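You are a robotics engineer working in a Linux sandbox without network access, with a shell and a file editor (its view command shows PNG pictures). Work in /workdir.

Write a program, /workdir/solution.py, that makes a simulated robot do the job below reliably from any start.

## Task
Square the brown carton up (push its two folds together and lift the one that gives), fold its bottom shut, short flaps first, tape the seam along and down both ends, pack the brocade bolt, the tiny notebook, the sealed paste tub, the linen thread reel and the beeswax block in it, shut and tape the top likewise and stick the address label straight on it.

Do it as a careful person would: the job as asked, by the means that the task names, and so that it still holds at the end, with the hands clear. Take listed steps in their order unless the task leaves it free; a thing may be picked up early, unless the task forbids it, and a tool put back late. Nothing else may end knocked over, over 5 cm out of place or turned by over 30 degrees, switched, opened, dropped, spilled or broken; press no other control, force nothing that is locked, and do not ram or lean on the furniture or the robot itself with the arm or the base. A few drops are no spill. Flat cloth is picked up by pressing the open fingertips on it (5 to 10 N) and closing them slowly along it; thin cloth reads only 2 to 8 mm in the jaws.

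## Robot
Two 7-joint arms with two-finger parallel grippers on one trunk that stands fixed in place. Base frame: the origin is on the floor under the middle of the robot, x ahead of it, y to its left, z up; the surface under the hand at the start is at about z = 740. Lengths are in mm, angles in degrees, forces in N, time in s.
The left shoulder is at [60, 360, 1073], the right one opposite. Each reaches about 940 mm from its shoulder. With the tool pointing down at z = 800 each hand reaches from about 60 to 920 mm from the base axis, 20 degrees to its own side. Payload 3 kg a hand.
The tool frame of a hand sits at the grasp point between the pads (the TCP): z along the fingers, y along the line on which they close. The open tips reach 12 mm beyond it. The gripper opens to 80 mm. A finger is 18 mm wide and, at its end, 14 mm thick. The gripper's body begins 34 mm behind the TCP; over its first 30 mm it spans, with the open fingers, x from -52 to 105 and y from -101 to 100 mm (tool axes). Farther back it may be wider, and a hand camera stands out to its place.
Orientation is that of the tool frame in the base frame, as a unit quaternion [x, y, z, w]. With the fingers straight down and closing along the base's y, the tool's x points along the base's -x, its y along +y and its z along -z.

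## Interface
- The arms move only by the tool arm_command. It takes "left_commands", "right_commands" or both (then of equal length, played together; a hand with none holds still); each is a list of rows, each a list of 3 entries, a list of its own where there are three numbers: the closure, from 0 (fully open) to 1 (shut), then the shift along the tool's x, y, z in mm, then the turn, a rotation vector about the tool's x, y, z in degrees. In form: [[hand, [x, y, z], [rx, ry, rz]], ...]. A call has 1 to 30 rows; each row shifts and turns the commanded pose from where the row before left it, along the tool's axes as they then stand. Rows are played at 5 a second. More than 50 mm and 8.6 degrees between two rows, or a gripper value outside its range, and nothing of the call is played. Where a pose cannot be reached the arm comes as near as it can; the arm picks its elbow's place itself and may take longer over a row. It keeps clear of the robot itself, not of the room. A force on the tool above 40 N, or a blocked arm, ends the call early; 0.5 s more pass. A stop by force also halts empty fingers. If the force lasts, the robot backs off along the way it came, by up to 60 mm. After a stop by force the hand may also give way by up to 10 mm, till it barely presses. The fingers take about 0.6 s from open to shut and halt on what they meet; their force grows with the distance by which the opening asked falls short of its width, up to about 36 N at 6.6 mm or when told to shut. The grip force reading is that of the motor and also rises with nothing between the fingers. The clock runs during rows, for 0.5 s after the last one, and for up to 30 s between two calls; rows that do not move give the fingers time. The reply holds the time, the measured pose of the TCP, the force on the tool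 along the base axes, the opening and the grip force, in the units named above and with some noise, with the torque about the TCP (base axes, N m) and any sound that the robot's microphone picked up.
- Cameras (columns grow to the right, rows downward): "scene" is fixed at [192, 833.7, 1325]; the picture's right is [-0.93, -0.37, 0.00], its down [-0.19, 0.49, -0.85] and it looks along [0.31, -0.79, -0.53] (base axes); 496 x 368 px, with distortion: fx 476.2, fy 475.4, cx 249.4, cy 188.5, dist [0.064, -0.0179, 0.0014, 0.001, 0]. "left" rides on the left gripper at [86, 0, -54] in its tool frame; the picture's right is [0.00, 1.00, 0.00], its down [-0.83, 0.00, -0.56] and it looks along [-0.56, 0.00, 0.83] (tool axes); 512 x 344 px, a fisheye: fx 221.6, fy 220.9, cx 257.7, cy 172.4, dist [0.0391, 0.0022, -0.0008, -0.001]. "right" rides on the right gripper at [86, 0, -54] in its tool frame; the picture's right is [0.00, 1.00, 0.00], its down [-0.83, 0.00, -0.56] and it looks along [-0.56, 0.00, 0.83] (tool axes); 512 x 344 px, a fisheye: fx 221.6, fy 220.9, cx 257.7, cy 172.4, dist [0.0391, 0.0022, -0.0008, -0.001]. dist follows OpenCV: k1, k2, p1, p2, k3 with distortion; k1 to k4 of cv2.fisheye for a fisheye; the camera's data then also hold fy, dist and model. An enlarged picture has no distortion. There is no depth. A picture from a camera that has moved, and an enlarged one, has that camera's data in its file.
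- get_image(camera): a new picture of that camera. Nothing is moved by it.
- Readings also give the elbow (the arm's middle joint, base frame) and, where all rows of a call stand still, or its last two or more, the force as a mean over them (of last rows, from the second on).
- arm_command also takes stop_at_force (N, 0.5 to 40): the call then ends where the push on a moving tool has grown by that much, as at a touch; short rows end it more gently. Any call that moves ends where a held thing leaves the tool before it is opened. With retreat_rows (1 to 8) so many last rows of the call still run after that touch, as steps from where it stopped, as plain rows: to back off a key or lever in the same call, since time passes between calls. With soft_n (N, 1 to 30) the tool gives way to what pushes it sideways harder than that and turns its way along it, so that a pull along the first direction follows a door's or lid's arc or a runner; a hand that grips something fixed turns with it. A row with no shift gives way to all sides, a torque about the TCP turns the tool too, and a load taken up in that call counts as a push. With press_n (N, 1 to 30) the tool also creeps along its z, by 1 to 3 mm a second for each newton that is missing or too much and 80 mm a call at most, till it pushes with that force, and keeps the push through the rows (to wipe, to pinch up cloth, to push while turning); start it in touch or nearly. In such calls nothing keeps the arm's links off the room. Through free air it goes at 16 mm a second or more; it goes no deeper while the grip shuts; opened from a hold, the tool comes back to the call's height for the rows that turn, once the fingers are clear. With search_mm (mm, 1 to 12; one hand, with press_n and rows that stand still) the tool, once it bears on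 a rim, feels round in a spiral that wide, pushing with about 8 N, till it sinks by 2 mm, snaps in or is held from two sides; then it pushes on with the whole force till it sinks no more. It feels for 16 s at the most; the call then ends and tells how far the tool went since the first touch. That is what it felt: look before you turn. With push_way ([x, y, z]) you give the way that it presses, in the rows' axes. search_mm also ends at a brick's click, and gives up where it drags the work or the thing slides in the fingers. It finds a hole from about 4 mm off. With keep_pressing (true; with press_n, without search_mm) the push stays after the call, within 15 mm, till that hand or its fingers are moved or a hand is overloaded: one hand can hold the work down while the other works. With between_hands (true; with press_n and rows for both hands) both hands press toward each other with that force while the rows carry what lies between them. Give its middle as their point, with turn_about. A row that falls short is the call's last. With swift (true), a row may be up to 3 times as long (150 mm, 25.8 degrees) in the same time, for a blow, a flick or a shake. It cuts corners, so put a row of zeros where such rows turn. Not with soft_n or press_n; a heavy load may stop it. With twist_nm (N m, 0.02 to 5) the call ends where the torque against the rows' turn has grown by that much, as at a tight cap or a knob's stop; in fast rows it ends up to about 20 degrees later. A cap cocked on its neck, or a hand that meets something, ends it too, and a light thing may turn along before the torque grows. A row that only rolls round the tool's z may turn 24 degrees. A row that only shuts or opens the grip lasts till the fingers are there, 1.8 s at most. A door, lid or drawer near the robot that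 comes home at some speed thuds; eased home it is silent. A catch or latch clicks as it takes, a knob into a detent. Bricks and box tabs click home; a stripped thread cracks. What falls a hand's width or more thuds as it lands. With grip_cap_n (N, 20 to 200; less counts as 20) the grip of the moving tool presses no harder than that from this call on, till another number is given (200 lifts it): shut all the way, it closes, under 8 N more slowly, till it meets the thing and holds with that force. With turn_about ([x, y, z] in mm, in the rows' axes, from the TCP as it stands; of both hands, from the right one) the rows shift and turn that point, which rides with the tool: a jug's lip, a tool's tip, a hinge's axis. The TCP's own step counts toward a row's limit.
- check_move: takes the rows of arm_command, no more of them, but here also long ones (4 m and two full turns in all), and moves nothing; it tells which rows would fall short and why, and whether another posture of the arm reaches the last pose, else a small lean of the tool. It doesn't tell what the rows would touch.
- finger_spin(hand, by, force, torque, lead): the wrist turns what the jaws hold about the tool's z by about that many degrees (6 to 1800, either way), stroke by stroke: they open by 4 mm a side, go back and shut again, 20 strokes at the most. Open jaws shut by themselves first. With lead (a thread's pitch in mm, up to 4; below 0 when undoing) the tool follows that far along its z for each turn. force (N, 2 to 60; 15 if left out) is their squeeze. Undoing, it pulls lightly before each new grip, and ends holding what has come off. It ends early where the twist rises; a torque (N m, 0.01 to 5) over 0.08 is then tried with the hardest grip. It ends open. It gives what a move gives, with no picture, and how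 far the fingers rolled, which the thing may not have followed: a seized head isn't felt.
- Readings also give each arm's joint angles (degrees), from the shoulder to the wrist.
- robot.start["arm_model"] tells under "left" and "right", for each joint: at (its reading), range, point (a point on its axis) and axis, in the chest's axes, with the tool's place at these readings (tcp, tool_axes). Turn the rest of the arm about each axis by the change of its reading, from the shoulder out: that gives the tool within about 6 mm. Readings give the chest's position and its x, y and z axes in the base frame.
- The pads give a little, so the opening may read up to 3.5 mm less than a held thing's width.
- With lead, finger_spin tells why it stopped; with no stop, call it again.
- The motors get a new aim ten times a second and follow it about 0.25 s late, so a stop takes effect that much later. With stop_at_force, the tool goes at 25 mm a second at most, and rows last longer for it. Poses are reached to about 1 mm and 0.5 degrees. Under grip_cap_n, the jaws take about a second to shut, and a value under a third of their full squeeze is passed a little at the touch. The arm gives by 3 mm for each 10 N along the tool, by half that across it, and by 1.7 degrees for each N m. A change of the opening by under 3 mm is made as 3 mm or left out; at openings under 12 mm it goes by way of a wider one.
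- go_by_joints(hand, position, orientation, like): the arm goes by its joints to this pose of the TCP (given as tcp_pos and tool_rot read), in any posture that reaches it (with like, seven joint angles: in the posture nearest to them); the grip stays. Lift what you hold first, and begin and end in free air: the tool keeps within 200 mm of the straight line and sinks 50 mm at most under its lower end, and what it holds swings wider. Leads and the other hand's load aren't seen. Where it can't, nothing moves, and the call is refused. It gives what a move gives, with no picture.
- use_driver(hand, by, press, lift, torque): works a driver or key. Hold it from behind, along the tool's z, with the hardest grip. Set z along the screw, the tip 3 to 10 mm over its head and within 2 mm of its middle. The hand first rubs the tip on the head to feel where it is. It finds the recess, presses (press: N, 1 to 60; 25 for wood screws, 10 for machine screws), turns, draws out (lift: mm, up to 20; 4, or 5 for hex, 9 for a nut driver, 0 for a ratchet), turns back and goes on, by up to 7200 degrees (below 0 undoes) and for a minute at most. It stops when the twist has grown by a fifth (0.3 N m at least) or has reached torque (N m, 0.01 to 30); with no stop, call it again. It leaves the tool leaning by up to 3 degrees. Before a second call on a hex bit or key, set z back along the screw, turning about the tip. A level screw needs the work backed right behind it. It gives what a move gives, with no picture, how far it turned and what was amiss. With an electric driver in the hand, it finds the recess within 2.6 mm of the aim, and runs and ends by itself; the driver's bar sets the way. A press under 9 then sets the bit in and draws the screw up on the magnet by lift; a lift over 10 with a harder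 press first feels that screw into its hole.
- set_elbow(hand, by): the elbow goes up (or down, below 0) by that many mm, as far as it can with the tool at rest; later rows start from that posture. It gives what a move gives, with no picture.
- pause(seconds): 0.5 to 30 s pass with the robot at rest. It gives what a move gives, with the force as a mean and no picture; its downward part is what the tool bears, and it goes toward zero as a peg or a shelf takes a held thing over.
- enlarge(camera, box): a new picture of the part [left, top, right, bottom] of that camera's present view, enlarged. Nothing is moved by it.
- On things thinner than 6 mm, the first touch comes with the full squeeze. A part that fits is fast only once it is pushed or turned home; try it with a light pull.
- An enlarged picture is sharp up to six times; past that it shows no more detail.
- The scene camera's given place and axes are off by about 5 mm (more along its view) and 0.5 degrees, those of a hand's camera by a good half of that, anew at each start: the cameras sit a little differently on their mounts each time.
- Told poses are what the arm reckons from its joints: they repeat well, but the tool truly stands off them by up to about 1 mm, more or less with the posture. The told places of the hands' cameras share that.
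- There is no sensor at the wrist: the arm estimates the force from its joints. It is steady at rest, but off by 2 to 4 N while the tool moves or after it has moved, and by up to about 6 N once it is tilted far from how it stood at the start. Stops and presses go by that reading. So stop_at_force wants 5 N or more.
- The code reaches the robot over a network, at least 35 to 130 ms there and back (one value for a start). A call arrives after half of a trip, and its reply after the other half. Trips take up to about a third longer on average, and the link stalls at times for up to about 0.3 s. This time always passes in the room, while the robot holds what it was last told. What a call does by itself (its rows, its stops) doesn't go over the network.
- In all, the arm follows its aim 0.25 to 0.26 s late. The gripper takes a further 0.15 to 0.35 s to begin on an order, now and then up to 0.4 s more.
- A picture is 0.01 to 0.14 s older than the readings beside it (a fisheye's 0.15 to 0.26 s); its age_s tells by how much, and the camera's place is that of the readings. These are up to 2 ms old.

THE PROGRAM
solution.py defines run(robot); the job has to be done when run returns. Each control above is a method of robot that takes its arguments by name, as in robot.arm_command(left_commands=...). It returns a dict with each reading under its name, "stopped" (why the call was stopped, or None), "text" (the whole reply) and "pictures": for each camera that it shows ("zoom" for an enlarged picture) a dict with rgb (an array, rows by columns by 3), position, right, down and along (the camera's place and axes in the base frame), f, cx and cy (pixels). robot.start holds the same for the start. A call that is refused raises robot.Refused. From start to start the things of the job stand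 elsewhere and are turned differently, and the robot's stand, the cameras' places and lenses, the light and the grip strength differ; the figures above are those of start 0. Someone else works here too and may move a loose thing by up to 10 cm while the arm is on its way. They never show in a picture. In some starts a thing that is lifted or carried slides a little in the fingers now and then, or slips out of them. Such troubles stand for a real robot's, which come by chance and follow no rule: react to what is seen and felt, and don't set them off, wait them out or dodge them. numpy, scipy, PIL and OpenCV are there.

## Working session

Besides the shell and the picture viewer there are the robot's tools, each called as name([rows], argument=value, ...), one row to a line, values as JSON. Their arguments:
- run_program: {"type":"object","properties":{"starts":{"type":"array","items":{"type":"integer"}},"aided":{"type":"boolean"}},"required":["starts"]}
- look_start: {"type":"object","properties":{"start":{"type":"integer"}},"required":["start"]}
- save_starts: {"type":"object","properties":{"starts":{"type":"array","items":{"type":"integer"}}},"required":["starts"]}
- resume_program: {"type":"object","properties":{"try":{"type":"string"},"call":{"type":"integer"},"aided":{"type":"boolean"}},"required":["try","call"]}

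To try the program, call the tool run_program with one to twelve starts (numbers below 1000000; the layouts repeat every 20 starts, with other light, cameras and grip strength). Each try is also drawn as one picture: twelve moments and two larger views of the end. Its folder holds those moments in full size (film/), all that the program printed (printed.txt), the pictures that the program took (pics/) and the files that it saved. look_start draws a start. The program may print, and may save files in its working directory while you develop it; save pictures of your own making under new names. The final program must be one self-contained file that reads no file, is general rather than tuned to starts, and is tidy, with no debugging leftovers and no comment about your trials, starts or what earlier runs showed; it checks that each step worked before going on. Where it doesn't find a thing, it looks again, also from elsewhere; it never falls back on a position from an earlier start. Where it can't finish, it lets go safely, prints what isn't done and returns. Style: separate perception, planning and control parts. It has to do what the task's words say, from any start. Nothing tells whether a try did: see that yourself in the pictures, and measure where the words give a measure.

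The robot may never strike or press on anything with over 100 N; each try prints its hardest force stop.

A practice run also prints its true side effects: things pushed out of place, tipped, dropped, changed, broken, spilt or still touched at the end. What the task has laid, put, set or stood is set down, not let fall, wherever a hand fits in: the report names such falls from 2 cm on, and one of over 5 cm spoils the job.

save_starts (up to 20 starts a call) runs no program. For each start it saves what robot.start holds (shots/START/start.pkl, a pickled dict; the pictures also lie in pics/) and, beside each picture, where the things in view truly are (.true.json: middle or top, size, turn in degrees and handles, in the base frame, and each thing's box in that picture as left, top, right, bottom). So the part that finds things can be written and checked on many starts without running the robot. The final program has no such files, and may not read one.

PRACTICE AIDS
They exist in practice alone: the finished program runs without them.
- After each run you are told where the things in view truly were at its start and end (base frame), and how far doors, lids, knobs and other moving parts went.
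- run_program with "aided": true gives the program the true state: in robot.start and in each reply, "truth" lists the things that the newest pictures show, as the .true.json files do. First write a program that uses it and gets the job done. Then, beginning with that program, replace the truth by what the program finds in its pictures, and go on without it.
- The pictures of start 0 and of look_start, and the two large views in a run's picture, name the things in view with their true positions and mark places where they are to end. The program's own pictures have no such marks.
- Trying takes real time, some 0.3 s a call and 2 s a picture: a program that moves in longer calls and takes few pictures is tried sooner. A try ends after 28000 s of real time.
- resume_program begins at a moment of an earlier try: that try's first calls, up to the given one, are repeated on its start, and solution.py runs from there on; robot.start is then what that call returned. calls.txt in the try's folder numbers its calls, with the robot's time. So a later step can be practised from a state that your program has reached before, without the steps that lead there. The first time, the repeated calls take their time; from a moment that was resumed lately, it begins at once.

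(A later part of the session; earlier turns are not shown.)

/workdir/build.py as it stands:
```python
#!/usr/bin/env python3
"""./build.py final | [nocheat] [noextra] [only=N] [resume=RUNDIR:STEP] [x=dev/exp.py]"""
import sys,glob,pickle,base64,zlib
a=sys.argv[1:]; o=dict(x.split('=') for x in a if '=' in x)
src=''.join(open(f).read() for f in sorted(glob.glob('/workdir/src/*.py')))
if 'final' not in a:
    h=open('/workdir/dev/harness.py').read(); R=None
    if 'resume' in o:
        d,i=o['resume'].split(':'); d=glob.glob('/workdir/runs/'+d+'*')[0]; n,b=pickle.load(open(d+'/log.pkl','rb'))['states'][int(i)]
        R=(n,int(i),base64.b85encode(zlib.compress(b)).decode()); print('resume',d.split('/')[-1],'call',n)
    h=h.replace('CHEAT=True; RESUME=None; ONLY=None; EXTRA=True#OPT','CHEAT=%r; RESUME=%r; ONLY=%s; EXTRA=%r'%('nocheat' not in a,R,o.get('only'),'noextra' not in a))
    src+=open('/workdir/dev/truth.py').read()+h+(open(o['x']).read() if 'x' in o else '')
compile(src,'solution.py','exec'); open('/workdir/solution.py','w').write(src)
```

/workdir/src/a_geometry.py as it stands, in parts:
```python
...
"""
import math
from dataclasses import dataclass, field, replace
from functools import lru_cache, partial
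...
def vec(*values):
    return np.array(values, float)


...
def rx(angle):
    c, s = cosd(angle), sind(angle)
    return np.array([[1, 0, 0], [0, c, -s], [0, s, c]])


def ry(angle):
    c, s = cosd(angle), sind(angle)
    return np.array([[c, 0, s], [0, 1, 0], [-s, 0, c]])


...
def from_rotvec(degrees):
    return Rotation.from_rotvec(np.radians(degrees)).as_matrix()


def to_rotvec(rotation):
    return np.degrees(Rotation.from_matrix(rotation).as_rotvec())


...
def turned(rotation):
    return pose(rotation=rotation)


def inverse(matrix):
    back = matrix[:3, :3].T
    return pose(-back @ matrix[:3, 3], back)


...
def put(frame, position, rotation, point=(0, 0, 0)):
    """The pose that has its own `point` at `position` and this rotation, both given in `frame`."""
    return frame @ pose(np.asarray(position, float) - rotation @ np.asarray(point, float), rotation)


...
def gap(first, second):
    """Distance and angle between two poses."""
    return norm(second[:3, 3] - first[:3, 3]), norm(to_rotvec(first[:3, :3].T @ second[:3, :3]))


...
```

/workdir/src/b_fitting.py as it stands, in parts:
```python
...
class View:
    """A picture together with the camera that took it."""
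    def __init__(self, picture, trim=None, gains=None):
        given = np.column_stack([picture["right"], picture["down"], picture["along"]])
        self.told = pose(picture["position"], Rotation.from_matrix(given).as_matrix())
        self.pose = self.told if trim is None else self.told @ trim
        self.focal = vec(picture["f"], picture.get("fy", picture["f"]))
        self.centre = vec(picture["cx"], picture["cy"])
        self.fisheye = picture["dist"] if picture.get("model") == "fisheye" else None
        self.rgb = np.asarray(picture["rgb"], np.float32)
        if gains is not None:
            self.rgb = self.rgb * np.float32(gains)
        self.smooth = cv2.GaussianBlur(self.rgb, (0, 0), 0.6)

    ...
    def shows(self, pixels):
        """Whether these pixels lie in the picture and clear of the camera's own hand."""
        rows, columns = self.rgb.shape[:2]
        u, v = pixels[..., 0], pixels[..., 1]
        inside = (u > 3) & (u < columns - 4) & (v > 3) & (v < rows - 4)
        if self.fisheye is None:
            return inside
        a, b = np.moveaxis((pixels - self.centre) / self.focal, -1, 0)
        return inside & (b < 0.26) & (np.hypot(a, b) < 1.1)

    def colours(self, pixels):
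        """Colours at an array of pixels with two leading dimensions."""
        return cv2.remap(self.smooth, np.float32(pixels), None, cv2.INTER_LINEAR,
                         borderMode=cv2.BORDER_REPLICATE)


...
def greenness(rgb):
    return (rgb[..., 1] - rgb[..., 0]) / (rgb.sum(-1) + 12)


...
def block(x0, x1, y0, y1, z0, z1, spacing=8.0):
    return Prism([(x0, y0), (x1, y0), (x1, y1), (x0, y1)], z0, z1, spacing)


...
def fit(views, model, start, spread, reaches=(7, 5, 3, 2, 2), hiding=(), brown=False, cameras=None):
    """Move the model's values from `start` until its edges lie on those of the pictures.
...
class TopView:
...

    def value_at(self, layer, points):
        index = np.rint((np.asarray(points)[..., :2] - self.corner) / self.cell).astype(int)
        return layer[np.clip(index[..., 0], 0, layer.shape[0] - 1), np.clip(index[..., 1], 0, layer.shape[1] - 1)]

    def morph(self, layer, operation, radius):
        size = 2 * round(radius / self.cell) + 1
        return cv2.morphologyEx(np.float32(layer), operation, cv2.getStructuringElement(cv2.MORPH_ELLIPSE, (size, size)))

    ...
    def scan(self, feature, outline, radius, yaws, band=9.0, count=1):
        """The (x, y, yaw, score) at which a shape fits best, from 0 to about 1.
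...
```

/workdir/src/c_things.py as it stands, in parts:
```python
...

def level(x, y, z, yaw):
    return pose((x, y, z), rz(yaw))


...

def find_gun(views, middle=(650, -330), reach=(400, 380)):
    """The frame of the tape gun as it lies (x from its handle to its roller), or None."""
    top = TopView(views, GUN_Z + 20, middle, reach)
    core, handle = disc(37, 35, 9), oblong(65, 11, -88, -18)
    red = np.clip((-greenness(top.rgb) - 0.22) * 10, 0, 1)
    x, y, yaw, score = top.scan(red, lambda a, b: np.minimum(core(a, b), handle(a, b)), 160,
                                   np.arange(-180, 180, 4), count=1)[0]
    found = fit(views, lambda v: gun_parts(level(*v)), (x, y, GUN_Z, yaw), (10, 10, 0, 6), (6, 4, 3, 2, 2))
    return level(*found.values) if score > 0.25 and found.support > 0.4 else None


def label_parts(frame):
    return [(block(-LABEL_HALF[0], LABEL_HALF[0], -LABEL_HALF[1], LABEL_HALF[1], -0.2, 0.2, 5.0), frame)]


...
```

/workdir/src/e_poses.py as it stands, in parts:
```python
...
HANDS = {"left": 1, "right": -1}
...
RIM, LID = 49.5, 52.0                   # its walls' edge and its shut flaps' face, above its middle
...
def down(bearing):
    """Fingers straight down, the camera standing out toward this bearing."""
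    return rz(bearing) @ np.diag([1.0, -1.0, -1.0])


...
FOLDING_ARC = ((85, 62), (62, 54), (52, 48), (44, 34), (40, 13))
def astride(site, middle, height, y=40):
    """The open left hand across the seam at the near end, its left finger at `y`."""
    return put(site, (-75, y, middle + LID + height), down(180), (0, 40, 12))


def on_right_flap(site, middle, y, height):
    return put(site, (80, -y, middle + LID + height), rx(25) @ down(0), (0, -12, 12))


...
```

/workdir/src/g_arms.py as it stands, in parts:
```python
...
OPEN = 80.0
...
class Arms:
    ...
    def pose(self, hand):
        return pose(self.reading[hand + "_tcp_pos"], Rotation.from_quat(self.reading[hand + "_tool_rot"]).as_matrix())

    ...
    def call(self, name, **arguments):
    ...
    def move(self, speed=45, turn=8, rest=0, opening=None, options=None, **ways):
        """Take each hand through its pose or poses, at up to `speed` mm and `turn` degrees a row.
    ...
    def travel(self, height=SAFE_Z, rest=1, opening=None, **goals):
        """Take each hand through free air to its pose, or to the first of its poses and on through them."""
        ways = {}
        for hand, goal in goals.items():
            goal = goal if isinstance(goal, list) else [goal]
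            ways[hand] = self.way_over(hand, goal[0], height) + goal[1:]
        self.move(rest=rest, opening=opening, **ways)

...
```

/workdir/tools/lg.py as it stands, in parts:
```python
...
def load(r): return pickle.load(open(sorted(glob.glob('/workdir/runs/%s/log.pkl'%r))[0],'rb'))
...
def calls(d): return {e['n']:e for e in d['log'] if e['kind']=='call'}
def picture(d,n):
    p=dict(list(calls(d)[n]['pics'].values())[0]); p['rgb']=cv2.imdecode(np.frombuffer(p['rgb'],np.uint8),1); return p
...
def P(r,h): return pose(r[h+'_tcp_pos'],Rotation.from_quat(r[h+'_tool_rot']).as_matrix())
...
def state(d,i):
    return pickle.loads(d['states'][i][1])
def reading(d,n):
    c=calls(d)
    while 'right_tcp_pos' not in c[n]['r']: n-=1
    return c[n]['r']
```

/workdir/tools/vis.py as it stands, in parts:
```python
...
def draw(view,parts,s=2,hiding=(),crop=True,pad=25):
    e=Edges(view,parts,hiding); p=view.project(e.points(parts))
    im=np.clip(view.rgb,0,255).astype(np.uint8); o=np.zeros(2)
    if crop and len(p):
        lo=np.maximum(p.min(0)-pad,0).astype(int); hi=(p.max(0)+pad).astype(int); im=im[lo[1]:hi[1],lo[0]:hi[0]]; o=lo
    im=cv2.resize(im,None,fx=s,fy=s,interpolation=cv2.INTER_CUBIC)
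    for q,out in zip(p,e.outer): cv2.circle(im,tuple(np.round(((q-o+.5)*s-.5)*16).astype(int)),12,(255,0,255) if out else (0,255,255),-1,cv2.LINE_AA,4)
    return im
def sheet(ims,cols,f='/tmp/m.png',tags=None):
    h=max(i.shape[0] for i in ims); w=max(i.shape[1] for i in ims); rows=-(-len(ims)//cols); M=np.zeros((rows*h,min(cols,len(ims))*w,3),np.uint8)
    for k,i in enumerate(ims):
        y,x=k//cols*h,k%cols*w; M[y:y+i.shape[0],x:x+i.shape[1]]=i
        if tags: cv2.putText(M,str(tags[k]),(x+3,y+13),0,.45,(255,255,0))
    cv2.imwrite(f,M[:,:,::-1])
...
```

```bash
cd /workdir; cat > dev/e34.py <<'E'
def experiment(job):
    a=job.arms; k=job.guesses[0]; site,mid=k.site,k.stance
    print({h:np.array(job.arms.robot.start['arm_model'][h]['range']).astype(int).tolist() for h in HANDS} if 'arm_model' in a.robot.start else '')
    def chk(tag):
        ps=[astride(site,mid,h,y) for y,h in ((200,150),*FOLDING_ARC,(40,-8))]
        st=[inverse(p)@q for p,q in zip([a.aim['left']]+ps,ps)]
        r=a.call('check_move',left_commands=[[0,s[:3,3].tolist(),to_rotvec(s[:3,:3]).tolist()] for s in st])
        print(tag,r['text'][:260].replace('\n',' | '),np.array(a.reading['left_joint angles']).astype(int),np.array(a.reading['right_joint angles']).astype(int))
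    def right(x,lean,far,h=70): return put(site,(x,-32,mid+LID+h),ry(far)@rx(lean)@down(0),(0,-12,12))
    a.travel(opening={"left":OPEN,"right":0},left=astride(site,mid,150,200),right=right(80,25,0,130))
    a.move(speed=14,right=[on_right_flap(site,mid,*s) for s in ((110,130),*FOLDING_ARC,(40,0))]); chk('old')
    for x,lean,far in ((80,40,0),(90,40,15),(90,50,10)):
        a.move(speed=14,rest=1,right=right(x,lean,far,1)); chk((x,lean,far))
    a.call('get_image',camera='scene')
    a.move(speed=14,rest=1,right=right(80,25,0,1))
    p=a.aim['left']; r=a.call('go_by_joints',hand='left',position=p[:3,3].tolist(),orientation=Rotation.from_matrix(p[:3,:3]).as_quat().tolist(),like=[0,0,0,130,0,60,0]); print(r['text'][:100],gap(p,a.pose('left')))
    chk('old, reset')
E
./build.py resume=053_start8:15 x=dev/e34.py
```

```text
resume 053_start8 call 197
```

resume_program(try="053_start8", call=197, aided=true)

```text
start 8: the program ran to its end; ended at 525 s after 13 calls; force stops 0; side effects: kit carton front top is still touched; picture: runs/055_start8/film.png
truly, at the start (base frame, mm): brown carton middle [559.0, 103.0, 742.0], turned -85.0 degrees; brocade bolt middle [663.0, 420.0, 758.0], turned -89.0 degrees; brown carton inside top [514.0, 99.0, 818.0], turned -85.0 degrees; tiny notebook middle [707.0, 324.0, 755.0], turned -95.0 degrees; sealed paste tub middle [602.0, 326.0, 765.0], turned -91.0 degrees; linen thread reel middle [496.0, 323.0, 765.0], turned -91.0 degrees; beeswax block middle [523.0, 418.0, 756.0], turned -83.0 degrees; address label middle [614.0, -414.0, 821.0], turned -95.0 degrees; brown carton back bottom flap middle [482.0, -54.0, 751.0], turned to 0.0 degrees (shut 90.0, open 0.0); brown carton right bottom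 flap middle [489.0, -89.0, 744.0], turned to -0.0 degrees (shut 90.0, open 0.0); brown carton back wall middle [571.0, -47.0, 751.0], turned to 178.0 degrees (shut 90.0, open 0.0); goods board middle [597.0, 376.0, 743.0], turned -91.0 degrees; brown carton front bottom flap middle [470.0, 96.0, 742.0], turned to 0.0 degrees (shut 90.0, open 0.0); brown carton back top flap middle [659.0, -40.0, 751.0], turned to 0.0 degrees (shut 90.0, open 0.0); brown carton left bottom flap middle [471.0, 131.0, 748.0], turned to 0.0 degrees (shut 90.0, open 0.0); brown carton left wall middle [556.0, 138.0, 748.0], turned to 2.0 degrees (shut 90.0, open 0.0)
truly, at the end (base frame, mm): brown carton middle [503.0, -25.0, 792.0], turned 178.0 degrees; brocade bolt middle [504.0, 35.0, 759.0], turned -92.0 degrees; brown carton inside top [506.0, 51.0, 748.0], turned 178.0 degrees; tiny notebook middle [511.0, 35.0, 780.0], turned -91.0 degrees; sealed paste tub middle [503.0, 93.0, 763.0], turned -93.0 degrees; linen thread reel middle [503.0, 95.0, 801.0], turned -91.0 degrees; beeswax block middle [511.0, 35.0, 799.0], turned -92.0 degrees; address label middle [614.0, -414.0, 821.0], turned -95.0 degrees; brown carton left top flap middle [576.0, 48.0, 834.0], turned to 97.5 degrees (shut 90.0, open 0.0); brown carton front top flap middle [504.0, 13.0, 843.0], turned to 90.3 degrees (shut 90.0, open 0.0); brown carton left wall middle [614.0, 48.0, 792.0], turned to 87.5 degrees (shut 90.0, open 0.0); brown carton left bottom flap middle [576.0, 48.0, 746.0], turned to 89.9 degrees (shut 90.0, open 0.0); brown carton back top flap middle [501.0, 111.0, 877.0], turned to 27.0 degrees (shut 90.0, open 0.0); brown carton front bottom flap middle [504.0, 13.0, 742.0], turned to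 90.2 degrees (shut 90.0, open 0.0); brown carton right top flap middle [429.0, 55.0, 839.0], turned to 90.0 degrees (shut 90.0, open 0.0); brown carton back wall middle [502.0, 128.0, 792.0], turned to 92.5 degrees (shut 90.0, open 0.0)
truly, parts that move: brown carton back bottom flap turns from 90 (shut) to 0 (open) degrees: 0 at the start, -1.2 to 90.5 on the way, 90.2 at the end; brown carton right bottom flap turns from 90 (shut) to 0 (open) degrees: -0 at the start, -0 to 157 on the way, 89.9 at the end; brown carton back wall turns from 90 (shut) to 0 (open) degrees: 178 at the start, 45 to 178 on the way, 92.5 at the end; brown carton front bottom flap turns from 90 (shut) to 0 (open) degrees: 0 at the start, -1.3 to 90.3 on the way, 90.2 at the end; brown carton back top flap turns from 90 (shut) to 0 (open) degrees: 0 at the start, -151.4 to 90.3 on the way, 27 at the end; brown carton left bottom flap turns from 90 (shut) to 0 (open) degrees: 0 at the start, 0 to 152.1 on the way, 89.9 at the end; brown carton left wall turns from 90 (shut) to 0 (open) degrees: 2 at the start, 2 to 135 on the way, 87.5 at the end; brown carton front top flap turns from 90 (shut) to 0 (open) degrees: 0 at the start, -150.1 to 90.4 on the way, 90.3 at the end
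{'left': [[-164, 164], [-99, 99], [-164, 164], [6, 174], [-164, 164], [-33, 179], [-209, 119]], 'right': [[-164, 164], [-99, 99], [-164, 164], [6, 174], [-164, 164], [-33, 179], [-209, 119]]}
old left hand would fall short: row 6, 7 (row 6: the arm would meet the other arm; short by 22.0 mm and 0.0 degrees; no clear posture reaches the last pose from here; it does with the tool turned by [-15.0, 1.0, 0.0] degrees about the base axes) [-52 -57  67 145  53  74 -22] [  18   28   15  118   35   23 -177]
(80, 40, 0) every row is in reach [-52 -57  67 145  53  74 -22] [   2   31   30  118   58   21 -204]
(90, 40, 15) every row is in reach [-52 -57  67 145  53  74 -22] [   4   34   24  111   48   39 -186]
(90, 50, 10) every row is in reach [-52 -57  67 145  53  74 -22] [  -3   36   32  114   62   33 -204]
clock: 524.6
left_tcp_pos: [432.5, 212.7, 1006.2]
left_tool_rot: [0.024, 1.0, -0.003, 0.0]
left_forc (0.525882111676455, 0.3492124981814604)
old, reset left hand would fall short: row 5, 6, 7 (row 5: the arm would meet the other arm; short by 16.0 mm and 0.0 degrees; no clear posture reaches the last pose from here; it does with the tool turned by [-15.0, 1.0, 0.0] degrees about the base axes) [ 10 -21  10 150   5  49  14] [  18   28   15  118   34   22 -177]
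clock 525 real 31
```

```bash
cd /workdir
python3 - <<'E'
import re
def sub(f,a,b):
    s=open(f).read(); assert s.count(a)==1,(f,a,s.count(a)); open(f,'w').write(s.replace(a,b))
f='src/b_fitting.py'
sub(f,'''        self.rgb = np.asarray(picture["rgb"], np.float32)
''','''        self.between_fingers = picture.get("opening", 0) / 215
        self.rgb = np.asarray(picture["rgb"], np.float32)
''')
sub(f,'''        return inside & (b < 0.26) & (np.hypot(a, b) < 1.1)''','''        return inside & (np.hypot(a, b) < 1.1) & (b < np.where(np.abs(a) < self.between_fingers, 0.62, 0.26))''')
s=open(f).read(); i=s.index('    def value_at'); j=s.index('    def morph'); open(f,'w').write(s[:i]+s[j:])
f='src/c_things.py'
sub(f,'''def label_parts(frame):''','''def follow_handle(views, gun, spread):
    """The gun's frame from a close view of its handle, or None. `spread` is for x, y, z, pitch and yaw."""
    def moved(values):
        return gun @ pose((-32, -18, 0)) @ pose(values[:3], from_rotvec((0, *values[3:]))) @ pose((32, 18, 0))

    found = fit(views, lambda v: [(HANDLE_TOP, moved(v))], np.zeros(5), spread, (24, 12, 6, 3, 3))
    return moved(found.values) if found.support > 0.6 else None


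def label_parts(frame):''')
sub(f,'''

def level(x, y, z, yaw):''','''HANDLE_TOP = block(-153, -23, -29, -7, 0, 15, 2.0)


def level(x, y, z, yaw):''')
sub(f,'''    x, y, yaw, score = top.scan(red, lambda a, b: np.minimum(core(a, b), handle(a, b)), 160,
                                   np.arange(-180, 180, 4), count=1)[0]''','''    x, y, yaw, score = top.scan(red, lambda a, b: np.minimum(core(a, b), handle(a, b)), 160, np.arange(-180, 180, 4))[0]''')
E
cat > /tmp/a.py <<'E'
exec(open('/workdir/tools/lg.py').read())
d=load('054_*'); c=calls(d); st=state(load('053_start14'),5)['eyes']
ims=[]
for n in [69, 72, 78, 81, 87, 90, 96, 99, 105, 108, 114, 117]:
    r=reading(d,n); v=View(dict(picture(d,n),opening=22),st['trims']['right'],st['gains']['right']); H=P(r,'right')
    t=[t for t in c[n]['truth'] if t['name']=='red tape gun'][0]; G=level(*t['centre'],t['yaw'])@turned(ry(t['tilt']))
    nom=H@inverse(pose((-32,-18,0),down(180)))
    F=follow_handle([v],nom,(10,1,10,15,1))
    def g(G): x=inverse(G)@H; return np.append(x[:3,3],to_rotvec(x[:3,:3]@down(180).T)[1])
    print(n,g(G),None if F is None else g(F)-g(G))
    if n in (72,90) and F is not None: ims.append(draw(v,[(HANDLE_TOP,F)],2))
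sheet(ims,2)
E
python3 /tmp/a.py
```

```text
69 [-35.6 -17.8  12.1  -0. ] [-27.7  -1.2   2.4   2.4]
72 [-35.4 -18.2  11.3  -6.1] None
78 [-32.8 -17.2  11.9  -0.1] [-16.7  -1.4   1.8   2.6]
81 [-32.5 -17.4  12.2  -0.7] None
87 [-32.4 -17.5   0.    0.1] [-7.4 -1.3  4.   0.5]
90 [-32.8 -17.3   0.5   0.1] [-6.4 -1.7  3.5  0.8]
96 [-36.6 -17.1   0.    0. ] [-6.8 -1.8  3.8  0.7]
99 [-36.5 -18.3   0.2   0. ] [-6.6 -1.   3.3  0.7]
105 [-33.  -17.5  -5.   -0.1] [-0.9 -1.3  4.6  0.2]
108 [-33.2 -17.3  -6.   -0.5] [-0.4 -1.5  4.8  1. ]
114 [-32.5 -17.4   4.9   0. ] [-7.  -1.5  4.5  0.5]
117 [-32.8 -17.4   4.7  -0.1] [-4.4 -1.5  3.9  2.1]
```

```bash
cd /workdir; cat > /tmp/a.py <<'E'
exec(open('/workdir/tools/lg.py').read())
d=load('054_*'); c=calls(d); st=state(load('053_start14'),5)['eyes']
ims=[]
for n in [69, 72, 90,108]:
    r=reading(d,n); v=View(dict(picture(d,n),opening=22),st['trims']['right'],st['gains']['right']); H=P(r,'right')
    t=[t for t in c[n]['truth'] if t['name']=='red tape gun'][0]; G=level(*t['centre'],t['yaw'])@turned(ry(t['tilt']))
    g=np.clip(-greenness(v.smooth)*400,0,255)
    v.rgb=np.clip(v.rgb*3,0,255); ims.append(draw(v,[(HANDLE_TOP,G)],2,pad=40))
    v.rgb=np.dstack([g]*3); ims.append(draw(v,[(HANDLE_TOP,G)],2,pad=40))
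sheet(ims,4)
E
python3 /tmp/a.py
```

```text
(no output)
```

View /tmp/m.png

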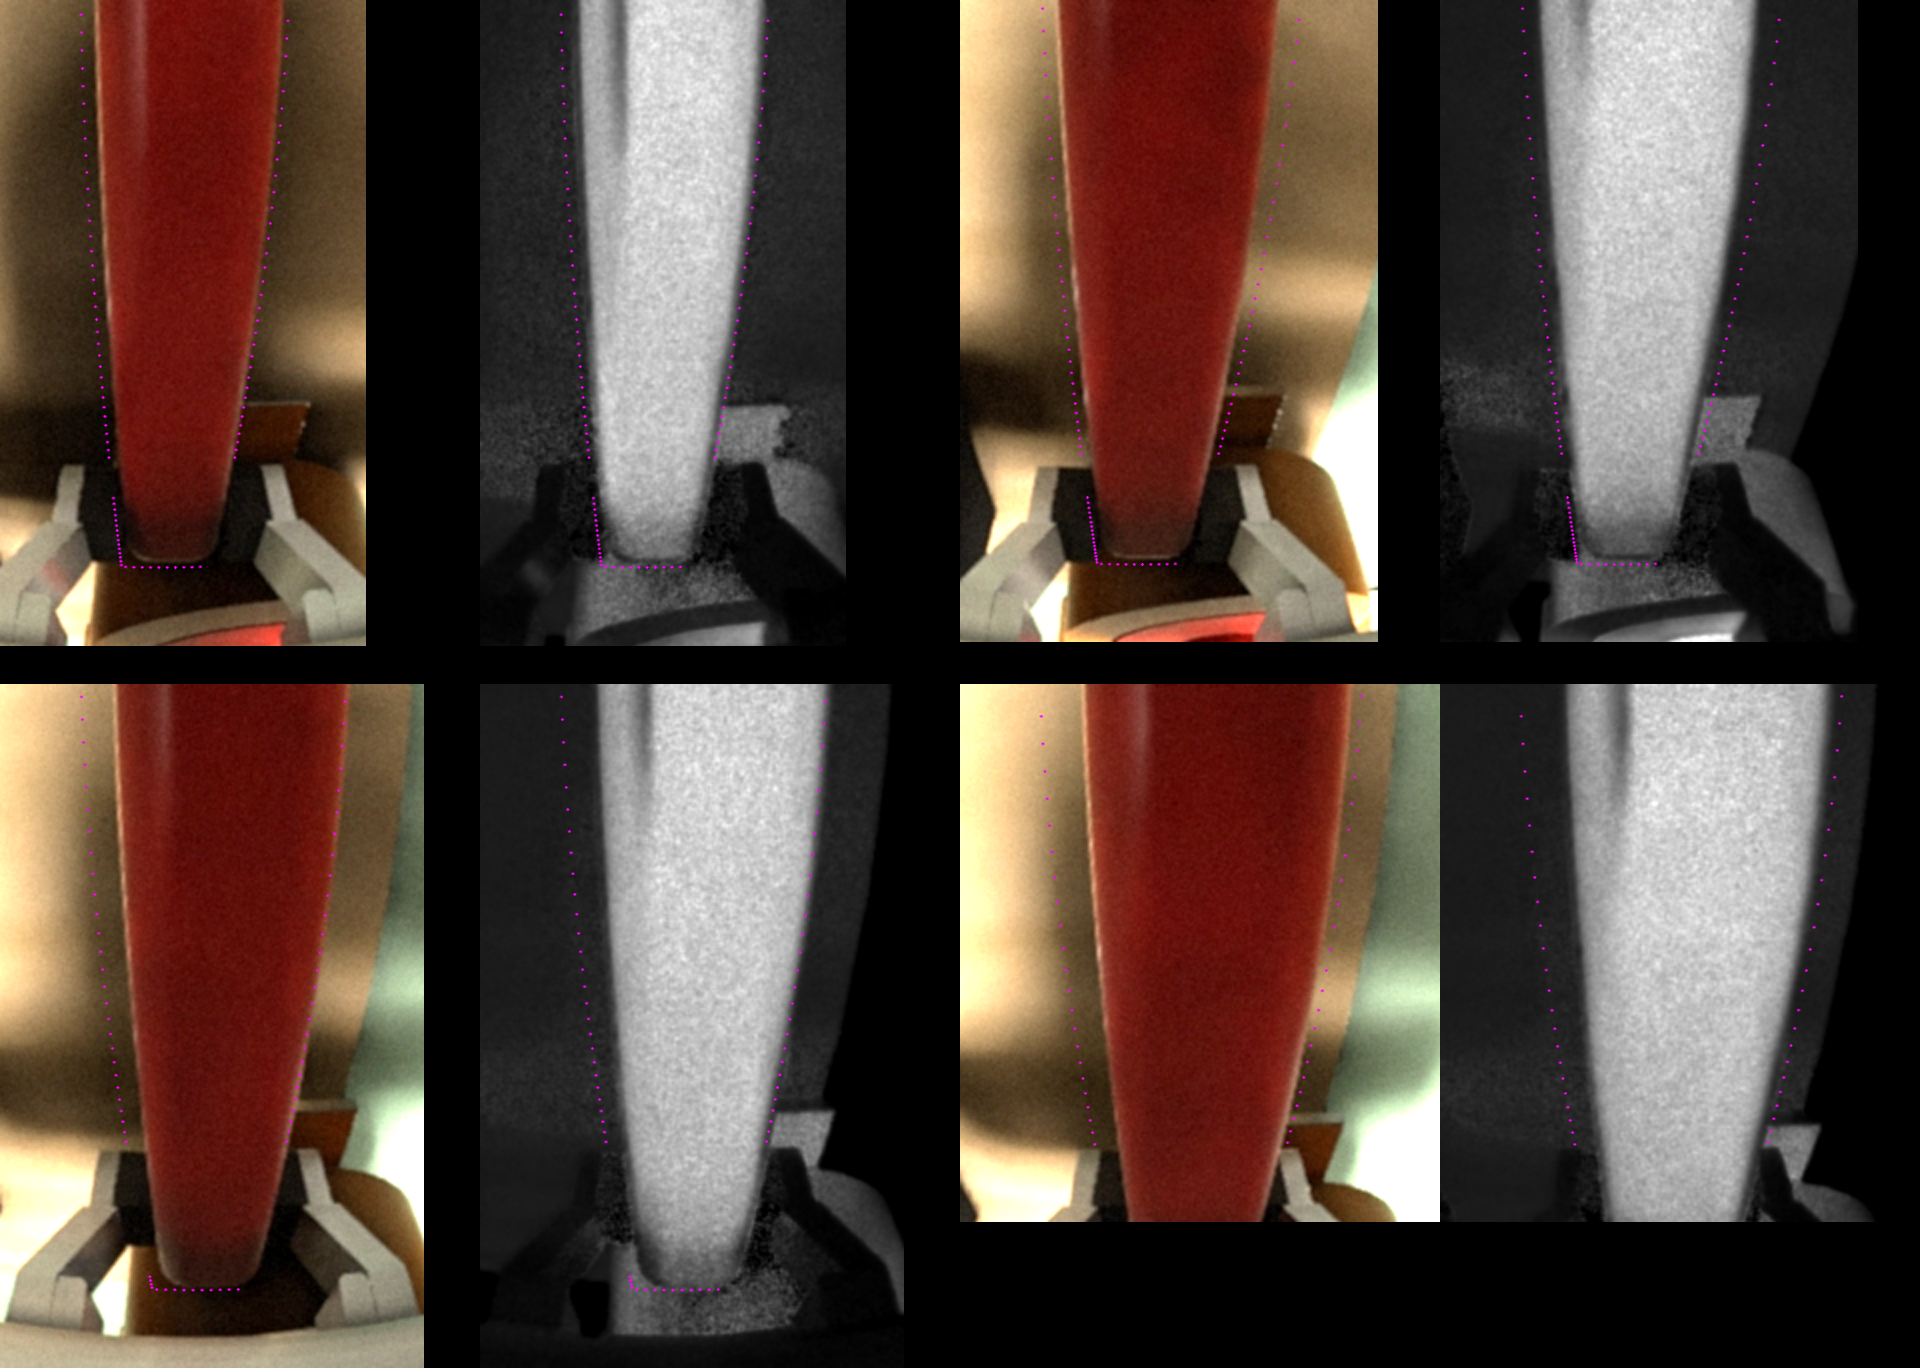

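```bash
cd /workdir; python3 - <<'E'
f='src/c_things.py'; s=open(f).read(); i=s.index('def follow_handle'); j=s.index('def label_parts')
s=s[:i]+'''def follow_handle(views, gun, held):
    """The gun's frame from a close view of its handle, or None. Held, it can pitch; lying, it can turn."""
    def moved(values):
        return gun @ pose(HANDLE_GRIP + values[:3], from_rotvec((0, *values[3:]))) @ pose(-HANDLE_GRIP)

    def parts(values):
        return [(HANDLE_OUTLINE, moved(values))]

    spread = vec(20, 5, 15, 20, 2) if held else vec(20, 15, 0, 0, 10)
    sides = fit(views, parts, np.zeros(5), spread * (0, 1, 1, 1, 1), (24, 12, 6))
    found = fit(views, parts, sides.values, spread, (12, 8, 4, 3))
    if held:
        found.values[[1, 4]] = 0
    return moved(found.values) if found.support > 0.6 else None


'''+s[j:]
s=s.replace('HANDLE_TOP = block(-153, -23, -29, -7, 0, 15, 2.0)\n','HANDLE_OUTLINE = block(-153, -19, -29, -7, 0, 11, 2.0)      # its edges are rounded\nHANDLE_GRIP = vec(-32, -18, 0)\n')
open(f,'w').write(s)
E
cat > /tmp/a.py <<'E'
exec(open('/workdir/tools/lg.py').read())
d=load('054_*'); c=calls(d); st=state(load('053_start14'),5)['eyes']
for n in [69, 72, 78, 81, 87, 90, 96, 99, 105, 108, 114, 117]:
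    r=reading(d,n); v=View(dict(picture(d,n),opening=22),st['trims']['right'],st['gains']['right']); H=P(r,'right')
    t=[t for t in c[n]['truth'] if t['name']=='red tape gun'][0]; G=level(*t['centre'],t['yaw'])@turned(ry(t['tilt']))
    def g(G): x=inverse(G)@H; return np.append(x[[0,2],3],to_rotvec(x[:3,:3]@down(180).T)[1])
    o=[]
    for x0,p0 in ((-32,0),(-24,0),(-40,8)):
        F=follow_handle([v],H@inverse(pose((x0,-18,0),ry(p0)@down(180))),True); o.append(None if F is None else g(F)-g(G))
    print(n,g(G),*o)
E
python3 /tmp/a.py
```

```text
69 [-35.6  12.1  -0. ] [-35.2   0.2   0.8] [-2.1  0.7  0.3] [-2.7  0.9  0.1]
72 [-35.4  11.3  -6.1] None None None
78 [-32.8  11.9  -0.1] [-33.7  -0.2   0.9] [-1.8  0.5  0.2] [-32.6  -0.2   0.9]
81 [-32.5  12.2  -0.7] [-33.2  -0.5   1.7] [-1.2  0.   1.1] [-33.3  -0.5   1.7]
87 [-32.4   0.    0.1] [-3.8  0.1  0.4] [-3.7  0.1  0.5] [-4.2  0.2  0.4]
90 [-32.8   0.5   0.1] [-3.1 -0.3  0.6] [-2.7 -0.4  0.7] [-3.4 -0.2  0.6]
96 [-36.6   0.    0. ] [-3.6  0.   0.5] [-3.3 -0.1  0.6] [-3.9  0.1  0.4]
99 [-36.5   0.2   0. ] [-3.5 -0.5  0.6] [-3.2 -0.5  0.6] [-3.9 -0.3  0.5]
105 [-33.   -5.   -0.1] [2.8 0.6 0.2] [9.1 0.6 0.3] [-6.6  0.6  0.3]
108 [-33.2  -6.   -0.5] [-1.6  0.8  1. ] [4.6 0.8 1. ] [-6.4  0.8  1. ]
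114 [-32.5   4.9   0. ] [-3.7  0.7  0.3] [-3.5  0.7  0.3] [-3.9  0.8  0.2]
117 [-32.8   4.7  -0.1] [-2.5  0.7  0.7] [-2.3  0.6  0.8] [-2.7  0.8  0.7]
```

```bash
cd /workdir; python3 - <<'E'
f='src/c_things.py'; s=open(f).read(); i=s.index('    spread = vec(20, 5, 15'); j=s.index('def label_parts')
s=s[:i]+'''    spread = vec(6, 5, 15, 20, 2) if held else vec(6, 10, 0, 0, 10)
    sides = max((fit(views, parts, (0, 0, sunk, pitch, 0), spread * (0, 1, 1, 1, 1), (20, 10, 5, 3))
                 for sunk, pitch in (((0, 0), (-6, 0), (-4, 12), (-4, -12)) if held else ((0, 0),))),
                key=lambda found: found.support)
    found = fit(views, parts, sides.values, spread, (14, 8, 4, 3))
    if held:
        found.values[[1, 4]] = 0
    return moved(found.values) if found.support > 0.6 and abs(found.values[0]) < 12 else None


'''+s[j:]
s=s.replace('block(-153, -19, -29, -7, 0, 11, 2.0)','block(-153, -16, -29, -7, 0, 11, 2.0)')
open(f,'w').write(s)
E
python3 /tmp/a.py
```

```text
69 [-35.6  12.1  -0. ] [1.1 0.6 0.3] [ 2.8 -0.   0.8] [-1.1  1.4 -0.3]
72 [-35.4  11.3  -6.1] [0.  0.7 1.4] [2.1 0.1 1.9] [-2.2  1.3  0.9]
78 [-32.8  11.9  -0.1] [0.9 0.6 0.2] [2.4 0.  0.7] [-0.7  1.2 -0.3]
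81 [-32.5  12.2  -0.7] [1.2 0.3 0.9] [ 2.8 -0.4  1.5] [-1.2  1.2  0.1]
87 [-32.4   0.    0.1] [-0.8  0.1  0.4] [ 1.  -0.4  0.9] [-2.8  0.8 -0. ]
90 [-32.8   0.5   0.1] [ 0.2 -0.3  0.7] [ 2.  -0.9  1.2] [ -6.  -10.7   0.8]
96 [-36.6   0.    0. ] [ 0.5 -0.3  0.7] [ 2.7 -0.9  1.2] [-1.6  0.3  0.3]
99 [-36.5   0.2   0. ] [ 0.6 -0.8  0.8] [ 3.3 -1.5  1.4] [ -2.2 -10.8   0.9]
105 [-33.   -5.   -0.1] [0.9 0.6 0.2] [8.5 0.5 0.3] [-6.5  0.6  0.3]
108 [-33.2  -6.   -0.5] [1.1 0.8 1. ] [ 8.9 -6.5  1.7] [-5.4 -6.5  1.7]
114 [-32.5   4.9   0. ] [-0.4  0.6  0.4] [1.  0.1 0.8] [-2.2  1.2 -0.1]
117 [-32.8   4.7  -0.1] [0.6 0.6 0.8] [2.1 0.1 1.2] [-1.5  1.4  0.2]
```

```bash
cd /workdir; python3 - <<'E'
def sub(f,a,b):
    s=open(f).read(); assert s.count(a)==1,(f,a,s.count(a)); open(f,'w').write(s.replace(a,b))
sub('src/b_fitting.py','''    def colours(self, pixels):''','''    def showing(self, feature):
        """This view with a feature of its colours, from 0 to 1, in place of the colours."""
        view = copy.copy(self)
        view.smooth = np.dstack([np.float32(100 * feature(self.smooth))] * 3)
        return view

    def colours(self, pixels):''')
sub('src/a_geometry.py','import math\n','import copy\nimport math\n')
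f='src/c_things.py'
sub(f,'''    red = np.clip((-greenness(top.rgb) - 0.22) * 10, 0, 1)
    x, y, yaw, score = top.scan(red, lambda a, b: np.minimum(core(a, b), handle(a, b)), 160, np.arange(-180, 180, 4))[0]''',
'''    x, y, yaw, score = top.scan(gun_like(top.rgb), lambda a, b: np.minimum(core(a, b), handle(a, b)), 160,
                                np.arange(-180, 180, 4))[0]''')
sub(f,'''def find_gun(''','''def gun_like(rgb):
    return np.clip((-greenness(rgb) - 0.22) * 10, 0, 1)


def find_gun(''')
sub(f,'''    spread = vec(6, 5, 15, 20, 2) if held else vec(6, 10, 0, 0, 10)
    sides = max((fit(views,''','''    spread = vec(12, 5, 15, 20, 2) if held else vec(12, 10, 0, 0, 10)
    reds = [view.showing(gun_like) for view in views]
    sides = max((fit(reds,''')
sub(f,'(14, 8, 4, 3))','(10, 7, 4, 3))')
E
python3 /tmp/a.py
```

```text
69 [-35.6  12.1  -0. ] [0.6 0.8 0.2] [1.1 0.6 0.3] [0.1 1.  0. ]
72 [-35.4  11.3  -6.1] [-0.2  0.8  1.3] [19.8  1.1  1.1] [-1.3  1.1  1.1]
78 [-32.8  11.9  -0.1] [0.9 0.6 0.2] [1.5 0.4 0.4] [-10.2   0.5   0.3]
81 [-32.5  12.2  -0.7] [1.3 0.2 0.9] [1.8 0.1 1.1] [0.7 0.4 0.8]
87 [-32.4   0.    0.1] [-1.1  0.2  0.4] [17.8  0.3  0.3] [-1.6  0.4  0.3]
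90 [-32.8   0.5   0.1] [-0.1 -0.3  0.6] [17.5 -0.   0.5] [-1.   0.   0.4]
96 [-36.6   0.    0. ] None [20.7  0.3  0.3] [-1.3  0.2  0.3]
99 [-36.5   0.2   0. ] None [22.6 -0.1  0.3] [-1.4 -0.1  0.3]
105 [-33.   -5.   -0.1] None [18.5  0.7  0.1] [-7.2  0.7  0.1]
108 [-33.2  -6.   -0.5] None [18.3  0.9  0.9] [-7.1  1.1  0.8]
114 [-32.5   4.9   0. ] [-0.6  0.7  0.3] [-0.1  0.5  0.5] [-1.4  1.   0.1]
117 [-32.8   4.7  -0.1] [0.5 0.7 0.7] [1.2 0.4 1. ] [-0.2  0.9  0.5]
```

```bash
cd /workdir; python3 - <<'E'
f='src/c_things.py'; s=open(f).read(); i=s.index('def follow_handle'); j=s.index('def label_parts')
s=s[:i]+'''def follow_handle(views, gun):
    """The gun's frame from a close view of its handle, or None. The place along the handle is not told."""
    def moved(values):
        return gun @ pose(HANDLE_GRIP + (0, *values[:2]), from_rotvec((0, *values[2:]))) @ pose(-HANDLE_GRIP)

    reds = [view.showing(gun_like) for view in views]
    found = max((fit(reds, lambda v: [(HANDLE_OUTLINE, moved(v))], (0, sunk, pitch, 0), (5, 15, 20, 5), (20, 10, 5, 3, 3))
                 for sunk, pitch in ((0, 0), (-6, 0), (-4, 12), (-4, -12))), key=lambda trial: trial.support)
    return moved(found.values) if found.support > 0.6 else None


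'''+s[j:]
s=s.replace('block(-153, -16, -29, -7, 0, 11, 2.0)','block(-153, -19, -29, -7, 0, 11, 2.0)')
open(f,'w').write(s)
E
sed -i 's/,True); o.append/); o.append/' /tmp/a.py; python3 /tmp/a.py
```

```text
69 [-35.6  12.1  -0. ] [ 4.2 -0.5  2.9] None [-5.3 -1.4  3.6]
72 [-35.4  11.3  -6.1] [2.3 2.3 1.8] [ 9.3  6.4 -0.9] [-9.9  6.8 -1.3]
78 [-32.8  11.9  -0.1] [1.2 1.  1.8] [ 9.5 -1.2  3.4] [-7.7 -2.9  4.7]
81 [-32.5  12.2  -0.7] [0.9 0.8 2.4] [ 9.2 -4.   5.8] [-8.9  0.5  2.7]
87 [-32.4   0.    0.1] [ 0.3  4.  -0.9] [ 8.3  4.  -0.9] [-8.4  4.2 -1.1]
90 [-32.8   0.5   0.1] [ 0.6  4.9 -1.4] [ 8.7  4.2 -0.9] [-8.5  5.8 -2.1]
96 [-36.6   0.    0. ] [ 4.4  5.9 -2.4] [12.6  3.1 -0.3] [-4.7  6.3 -2.7]
99 [-36.5   0.2   0. ] [ 4.2  6.  -2.7] [12.3  5.3 -2.1] [-4.6  5.4 -2.1]
105 [-33.   -5.   -0.1] [ 0.9  5.8 -2.2] [ 9.   4.3 -1. ] [-7.5  6.6 -2.8]
108 [-33.2  -6.   -0.5] [ 1.1  6.5 -1.7] [9.2 3.8 0.4] [-7.5  8.4 -3.4]
114 [-32.5   4.9   0. ] [ 0.3  4.5 -0.9] [8.6 0.2 2.1] [-9.3  5.1 -1.4]
117 [-32.8   4.7  -0.1] [0.8 2.8 0.7] [8.8 2.8 0.8] [-9.5  7.  -2.2]
```

```bash
cd /workdir; python3 - <<'E'
f='src/c_things.py'; s=open(f).read(); i=s.index('    reds = [view.showing'); j=s.index('def label_parts')
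s=s[:i]+'''    def parts(values):
        return [(HANDLE_OUTLINE, moved(values))]

    reds, spread = [view.showing(gun_like) for view in views], (5, 15, 20, 5)
    rough = max((fit(reds, parts, (0, sunk, pitch, 0), spread, (20, 10, 5))
                 for sunk, pitch in ((0, 0), (-6, 0), (-4, 12), (-4, -12))), key=lambda trial: trial.support)
    found = fit(views, parts, rough.values, spread, (10, 7, 4, 3))
    return moved(found.values) if found.support > 0.6 else None


'''+s[j:]
s=s.replace('block(-153, -19, -29, -7, 0, 11, 2.0)','block(-153, -16, -29, -7, 0, 11, 2.0)')
open(f,'w').write(s)
E
python3 /tmp/a.py; sed -i 's/opening=22/opening=0/' /tmp/a.py; python3 /tmp/a.py
```

```text
69 [-35.6  12.1  -0. ] [ 3.8 -0.4  1.2] [12.2 -4.9  4.6] [-7.3  3.6 -2. ]
72 [-35.4  11.3  -6.1] [ 2.7 -0.   2.6] [10.3  1.   1.2] [-8.7  3.4 -0.5]
78 [-32.8  11.9  -0.1] [0.9 0.7 0.1] [ 9.3 -3.3  3.2] [-8.9  0.5  0.3]
81 [-32.5  12.2  -0.7] [0.5 0.6 0.7] [ 9.1 -3.2  4.5] [-11.1   5.   -2.6]
87 [-32.4   0.    0.1] [ 0.4 -0.2  0.7] [8.4 0.2 0.4] [-8.1  2.5 -1.4]
90 [-32.8   0.5   0.1] [ 0.7 -0.5  0.8] [ 8.8 -0.2  0.6] [-7.8  2.4 -1.2]
96 [-36.6   0.    0. ] [ 4.6 -1.5  1.6] [12.6  0.1  0.4] [-3.6  0.9 -0.2]
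99 [-36.5   0.2   0. ] [ 4.4 -1.9  1.8] [12.5 -0.3  0.4] [-3.7  0.6 -0.2]
105 [-33.   -5.   -0.1] [1.  0.7 0.2] [9.  0.6 0.2] [-6.5  0.6  0.2]
108 [-33.2  -6.   -0.5] [1.1 0.9 0.9] [9.1 0.8 1. ] [-6.2  0.8  1. ]
114 [-32.5   4.9   0. ] [0.5 0.3 0.6] [8.5 0.7 0.3] [-9.2  3.7 -2. ]
117 [-32.8   4.7  -0.1] [0.8 0.6 0.8] [ 8.9 -3.   4.1] [-8.9  4.1 -1.7]
69 [-35.6  12.1  -0. ] [3.7 0.6 0.3] [11.6  0.7  0.3] [-6.2  0.7  0.3]
72 [-35.4  11.3  -6.1] [ 2.8 -0.6  3. ] [10.8 -0.6  3. ] [-6.8 -0.7  3.1]
78 [-32.8  11.9  -0.1] [0.9 0.4 0.3] [8.9 0.4 0.3] [-8.9  0.4  0.4]
81 [-32.5  12.2  -0.7] [ 0.9 -1.5  3.1] [ 8.9 -1.5  3.1] [-8.6 -1.3  3. ]
87 [-32.4   0.    0.1] [0.4 0.5 0.2] [8.4 0.5 0.2] [-7.8  0.5  0.2]
90 [-32.8   0.5   0.1] [0.8 0.1 0.4] [8.8 0.1 0.4] [-7.4  0.1  0.4]
96 [-36.6   0.    0. ] [4.6 0.4 0.1] [12.6  0.4  0.1] [-3.5  0.5  0.1]
99 [-36.5   0.2   0. ] [4.5 0.  0.2] [12.5  0.   0.2] [-3.6  0.1  0.2]
105 [-33.   -5.   -0.1] [1.  0.8 0. ] [9.  0.8 0.1] [-6.5  0.7  0.1]
108 [-33.2  -6.   -0.5] [1.1 1.  0.8] [9.1 1.1 0.8] [-6.2  1.   0.8]
114 [-32.5   4.9   0. ] [0.5 0.9 0.1] [8.5 0.9 0.1] [-8.4  0.8  0.2]
117 [-32.8   4.7  -0.1] [ 0.9 -0.4  2.2] [ 8.9 -0.4  2.2] [-8.1  0.9  0.6]
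```

```bash
cd /workdir; python3 - <<'E'
f='src/c_things.py'; s=open(f).read(); i=s.index('def follow_handle'); j=s.index('def label_parts')
s=s[:i]+'''def follow_handle(views, gun):
    """The gun's frame from a close view of its handle, or None. The place along the handle is not told."""
    def moved(x, y, z, pitch, yaw):
        return gun @ pose(HANDLE_GRIP + (x, y, z), from_rotvec((0, pitch, yaw))) @ pose(-HANDLE_GRIP)

    def parts(values):
        return [(HANDLE_OUTLINE, moved(*values))]

    reds = [view.showing(gun_like) for view in views]
    rough = max((fit(reds, parts, (0, 0, sunk, pitch, 0), (0, 5, 15, 20, 5), (20, 10, 5))
                 for sunk, pitch in ((0, 0), (-6, 0), (-4, 12), (-4, -12))), key=lambda trial: trial.support)
    found = fit(views, parts, rough.values, (12, 5, 15, 20, 5), (10, 7, 4, 3))
    return moved(0, *found.values[1:]) if found.support > 0.6 else None


'''+s[j:]
open(f,'w').write(s)
E
sed -i 's/opening=0/opening=22/' /tmp/a.py; python3 /tmp/a.py
```

```text
69 [-35.6  12.1  -0. ] [3.6 0.8 0.2] [11.7  0.5  0.3] [-6.2  0.2  0. ]
72 [-35.4  11.3  -6.1] [2.4 1.  1.4] [10.4  0.3  1.1] [-7.4 -0.3  1.1]
78 [-32.8  11.9  -0.1] [0.9 0.6 0.2] [8.9 0.4 0.4] [-9.   0.7  0.3]
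81 [-32.5  12.2  -0.7] [0.5 0.3 0.9] [ 8.6 -0.   1.1] [-9.2 -1.   0.8]
87 [-32.4   0.    0.1] [0.4 0.2 0.4] [8.4 0.4 0.3] [-7.6 -0.5  0.3]
90 [-32.8   0.5   0.1] [ 0.8 -0.3  0.6] [8.8 0.  0.5] [-7.3 -0.8  0.4]
96 [-36.6   0.    0. ] [4.6 0.4 0.2] [12.6  0.3  0.3] [-3.4 -0.   0.3]
99 [-36.5   0.2   0. ] [4.5 0.1 0.2] [12.5 -0.1  0.3] [-3.5 -0.4  0.3]
105 [-33.   -5.   -0.1] [1.  0.8 0. ] [9.  0.7 0.1] [-6.5  0.8  0.1]
108 [-33.2  -6.   -0.5] [1.1 1.2 0.7] [9.1 0.9 0.9] [-6.3  1.2  0.8]
114 [-32.5   4.9   0. ] [0.5 0.7 0.3] [8.5 0.4 0.5] [-8.3  0.   0.1]
117 [-32.8   4.7  -0.1] [0.8 0.7 0.7] [8.8 0.4 0.9] [-7.9 -0.1  0.5]
```

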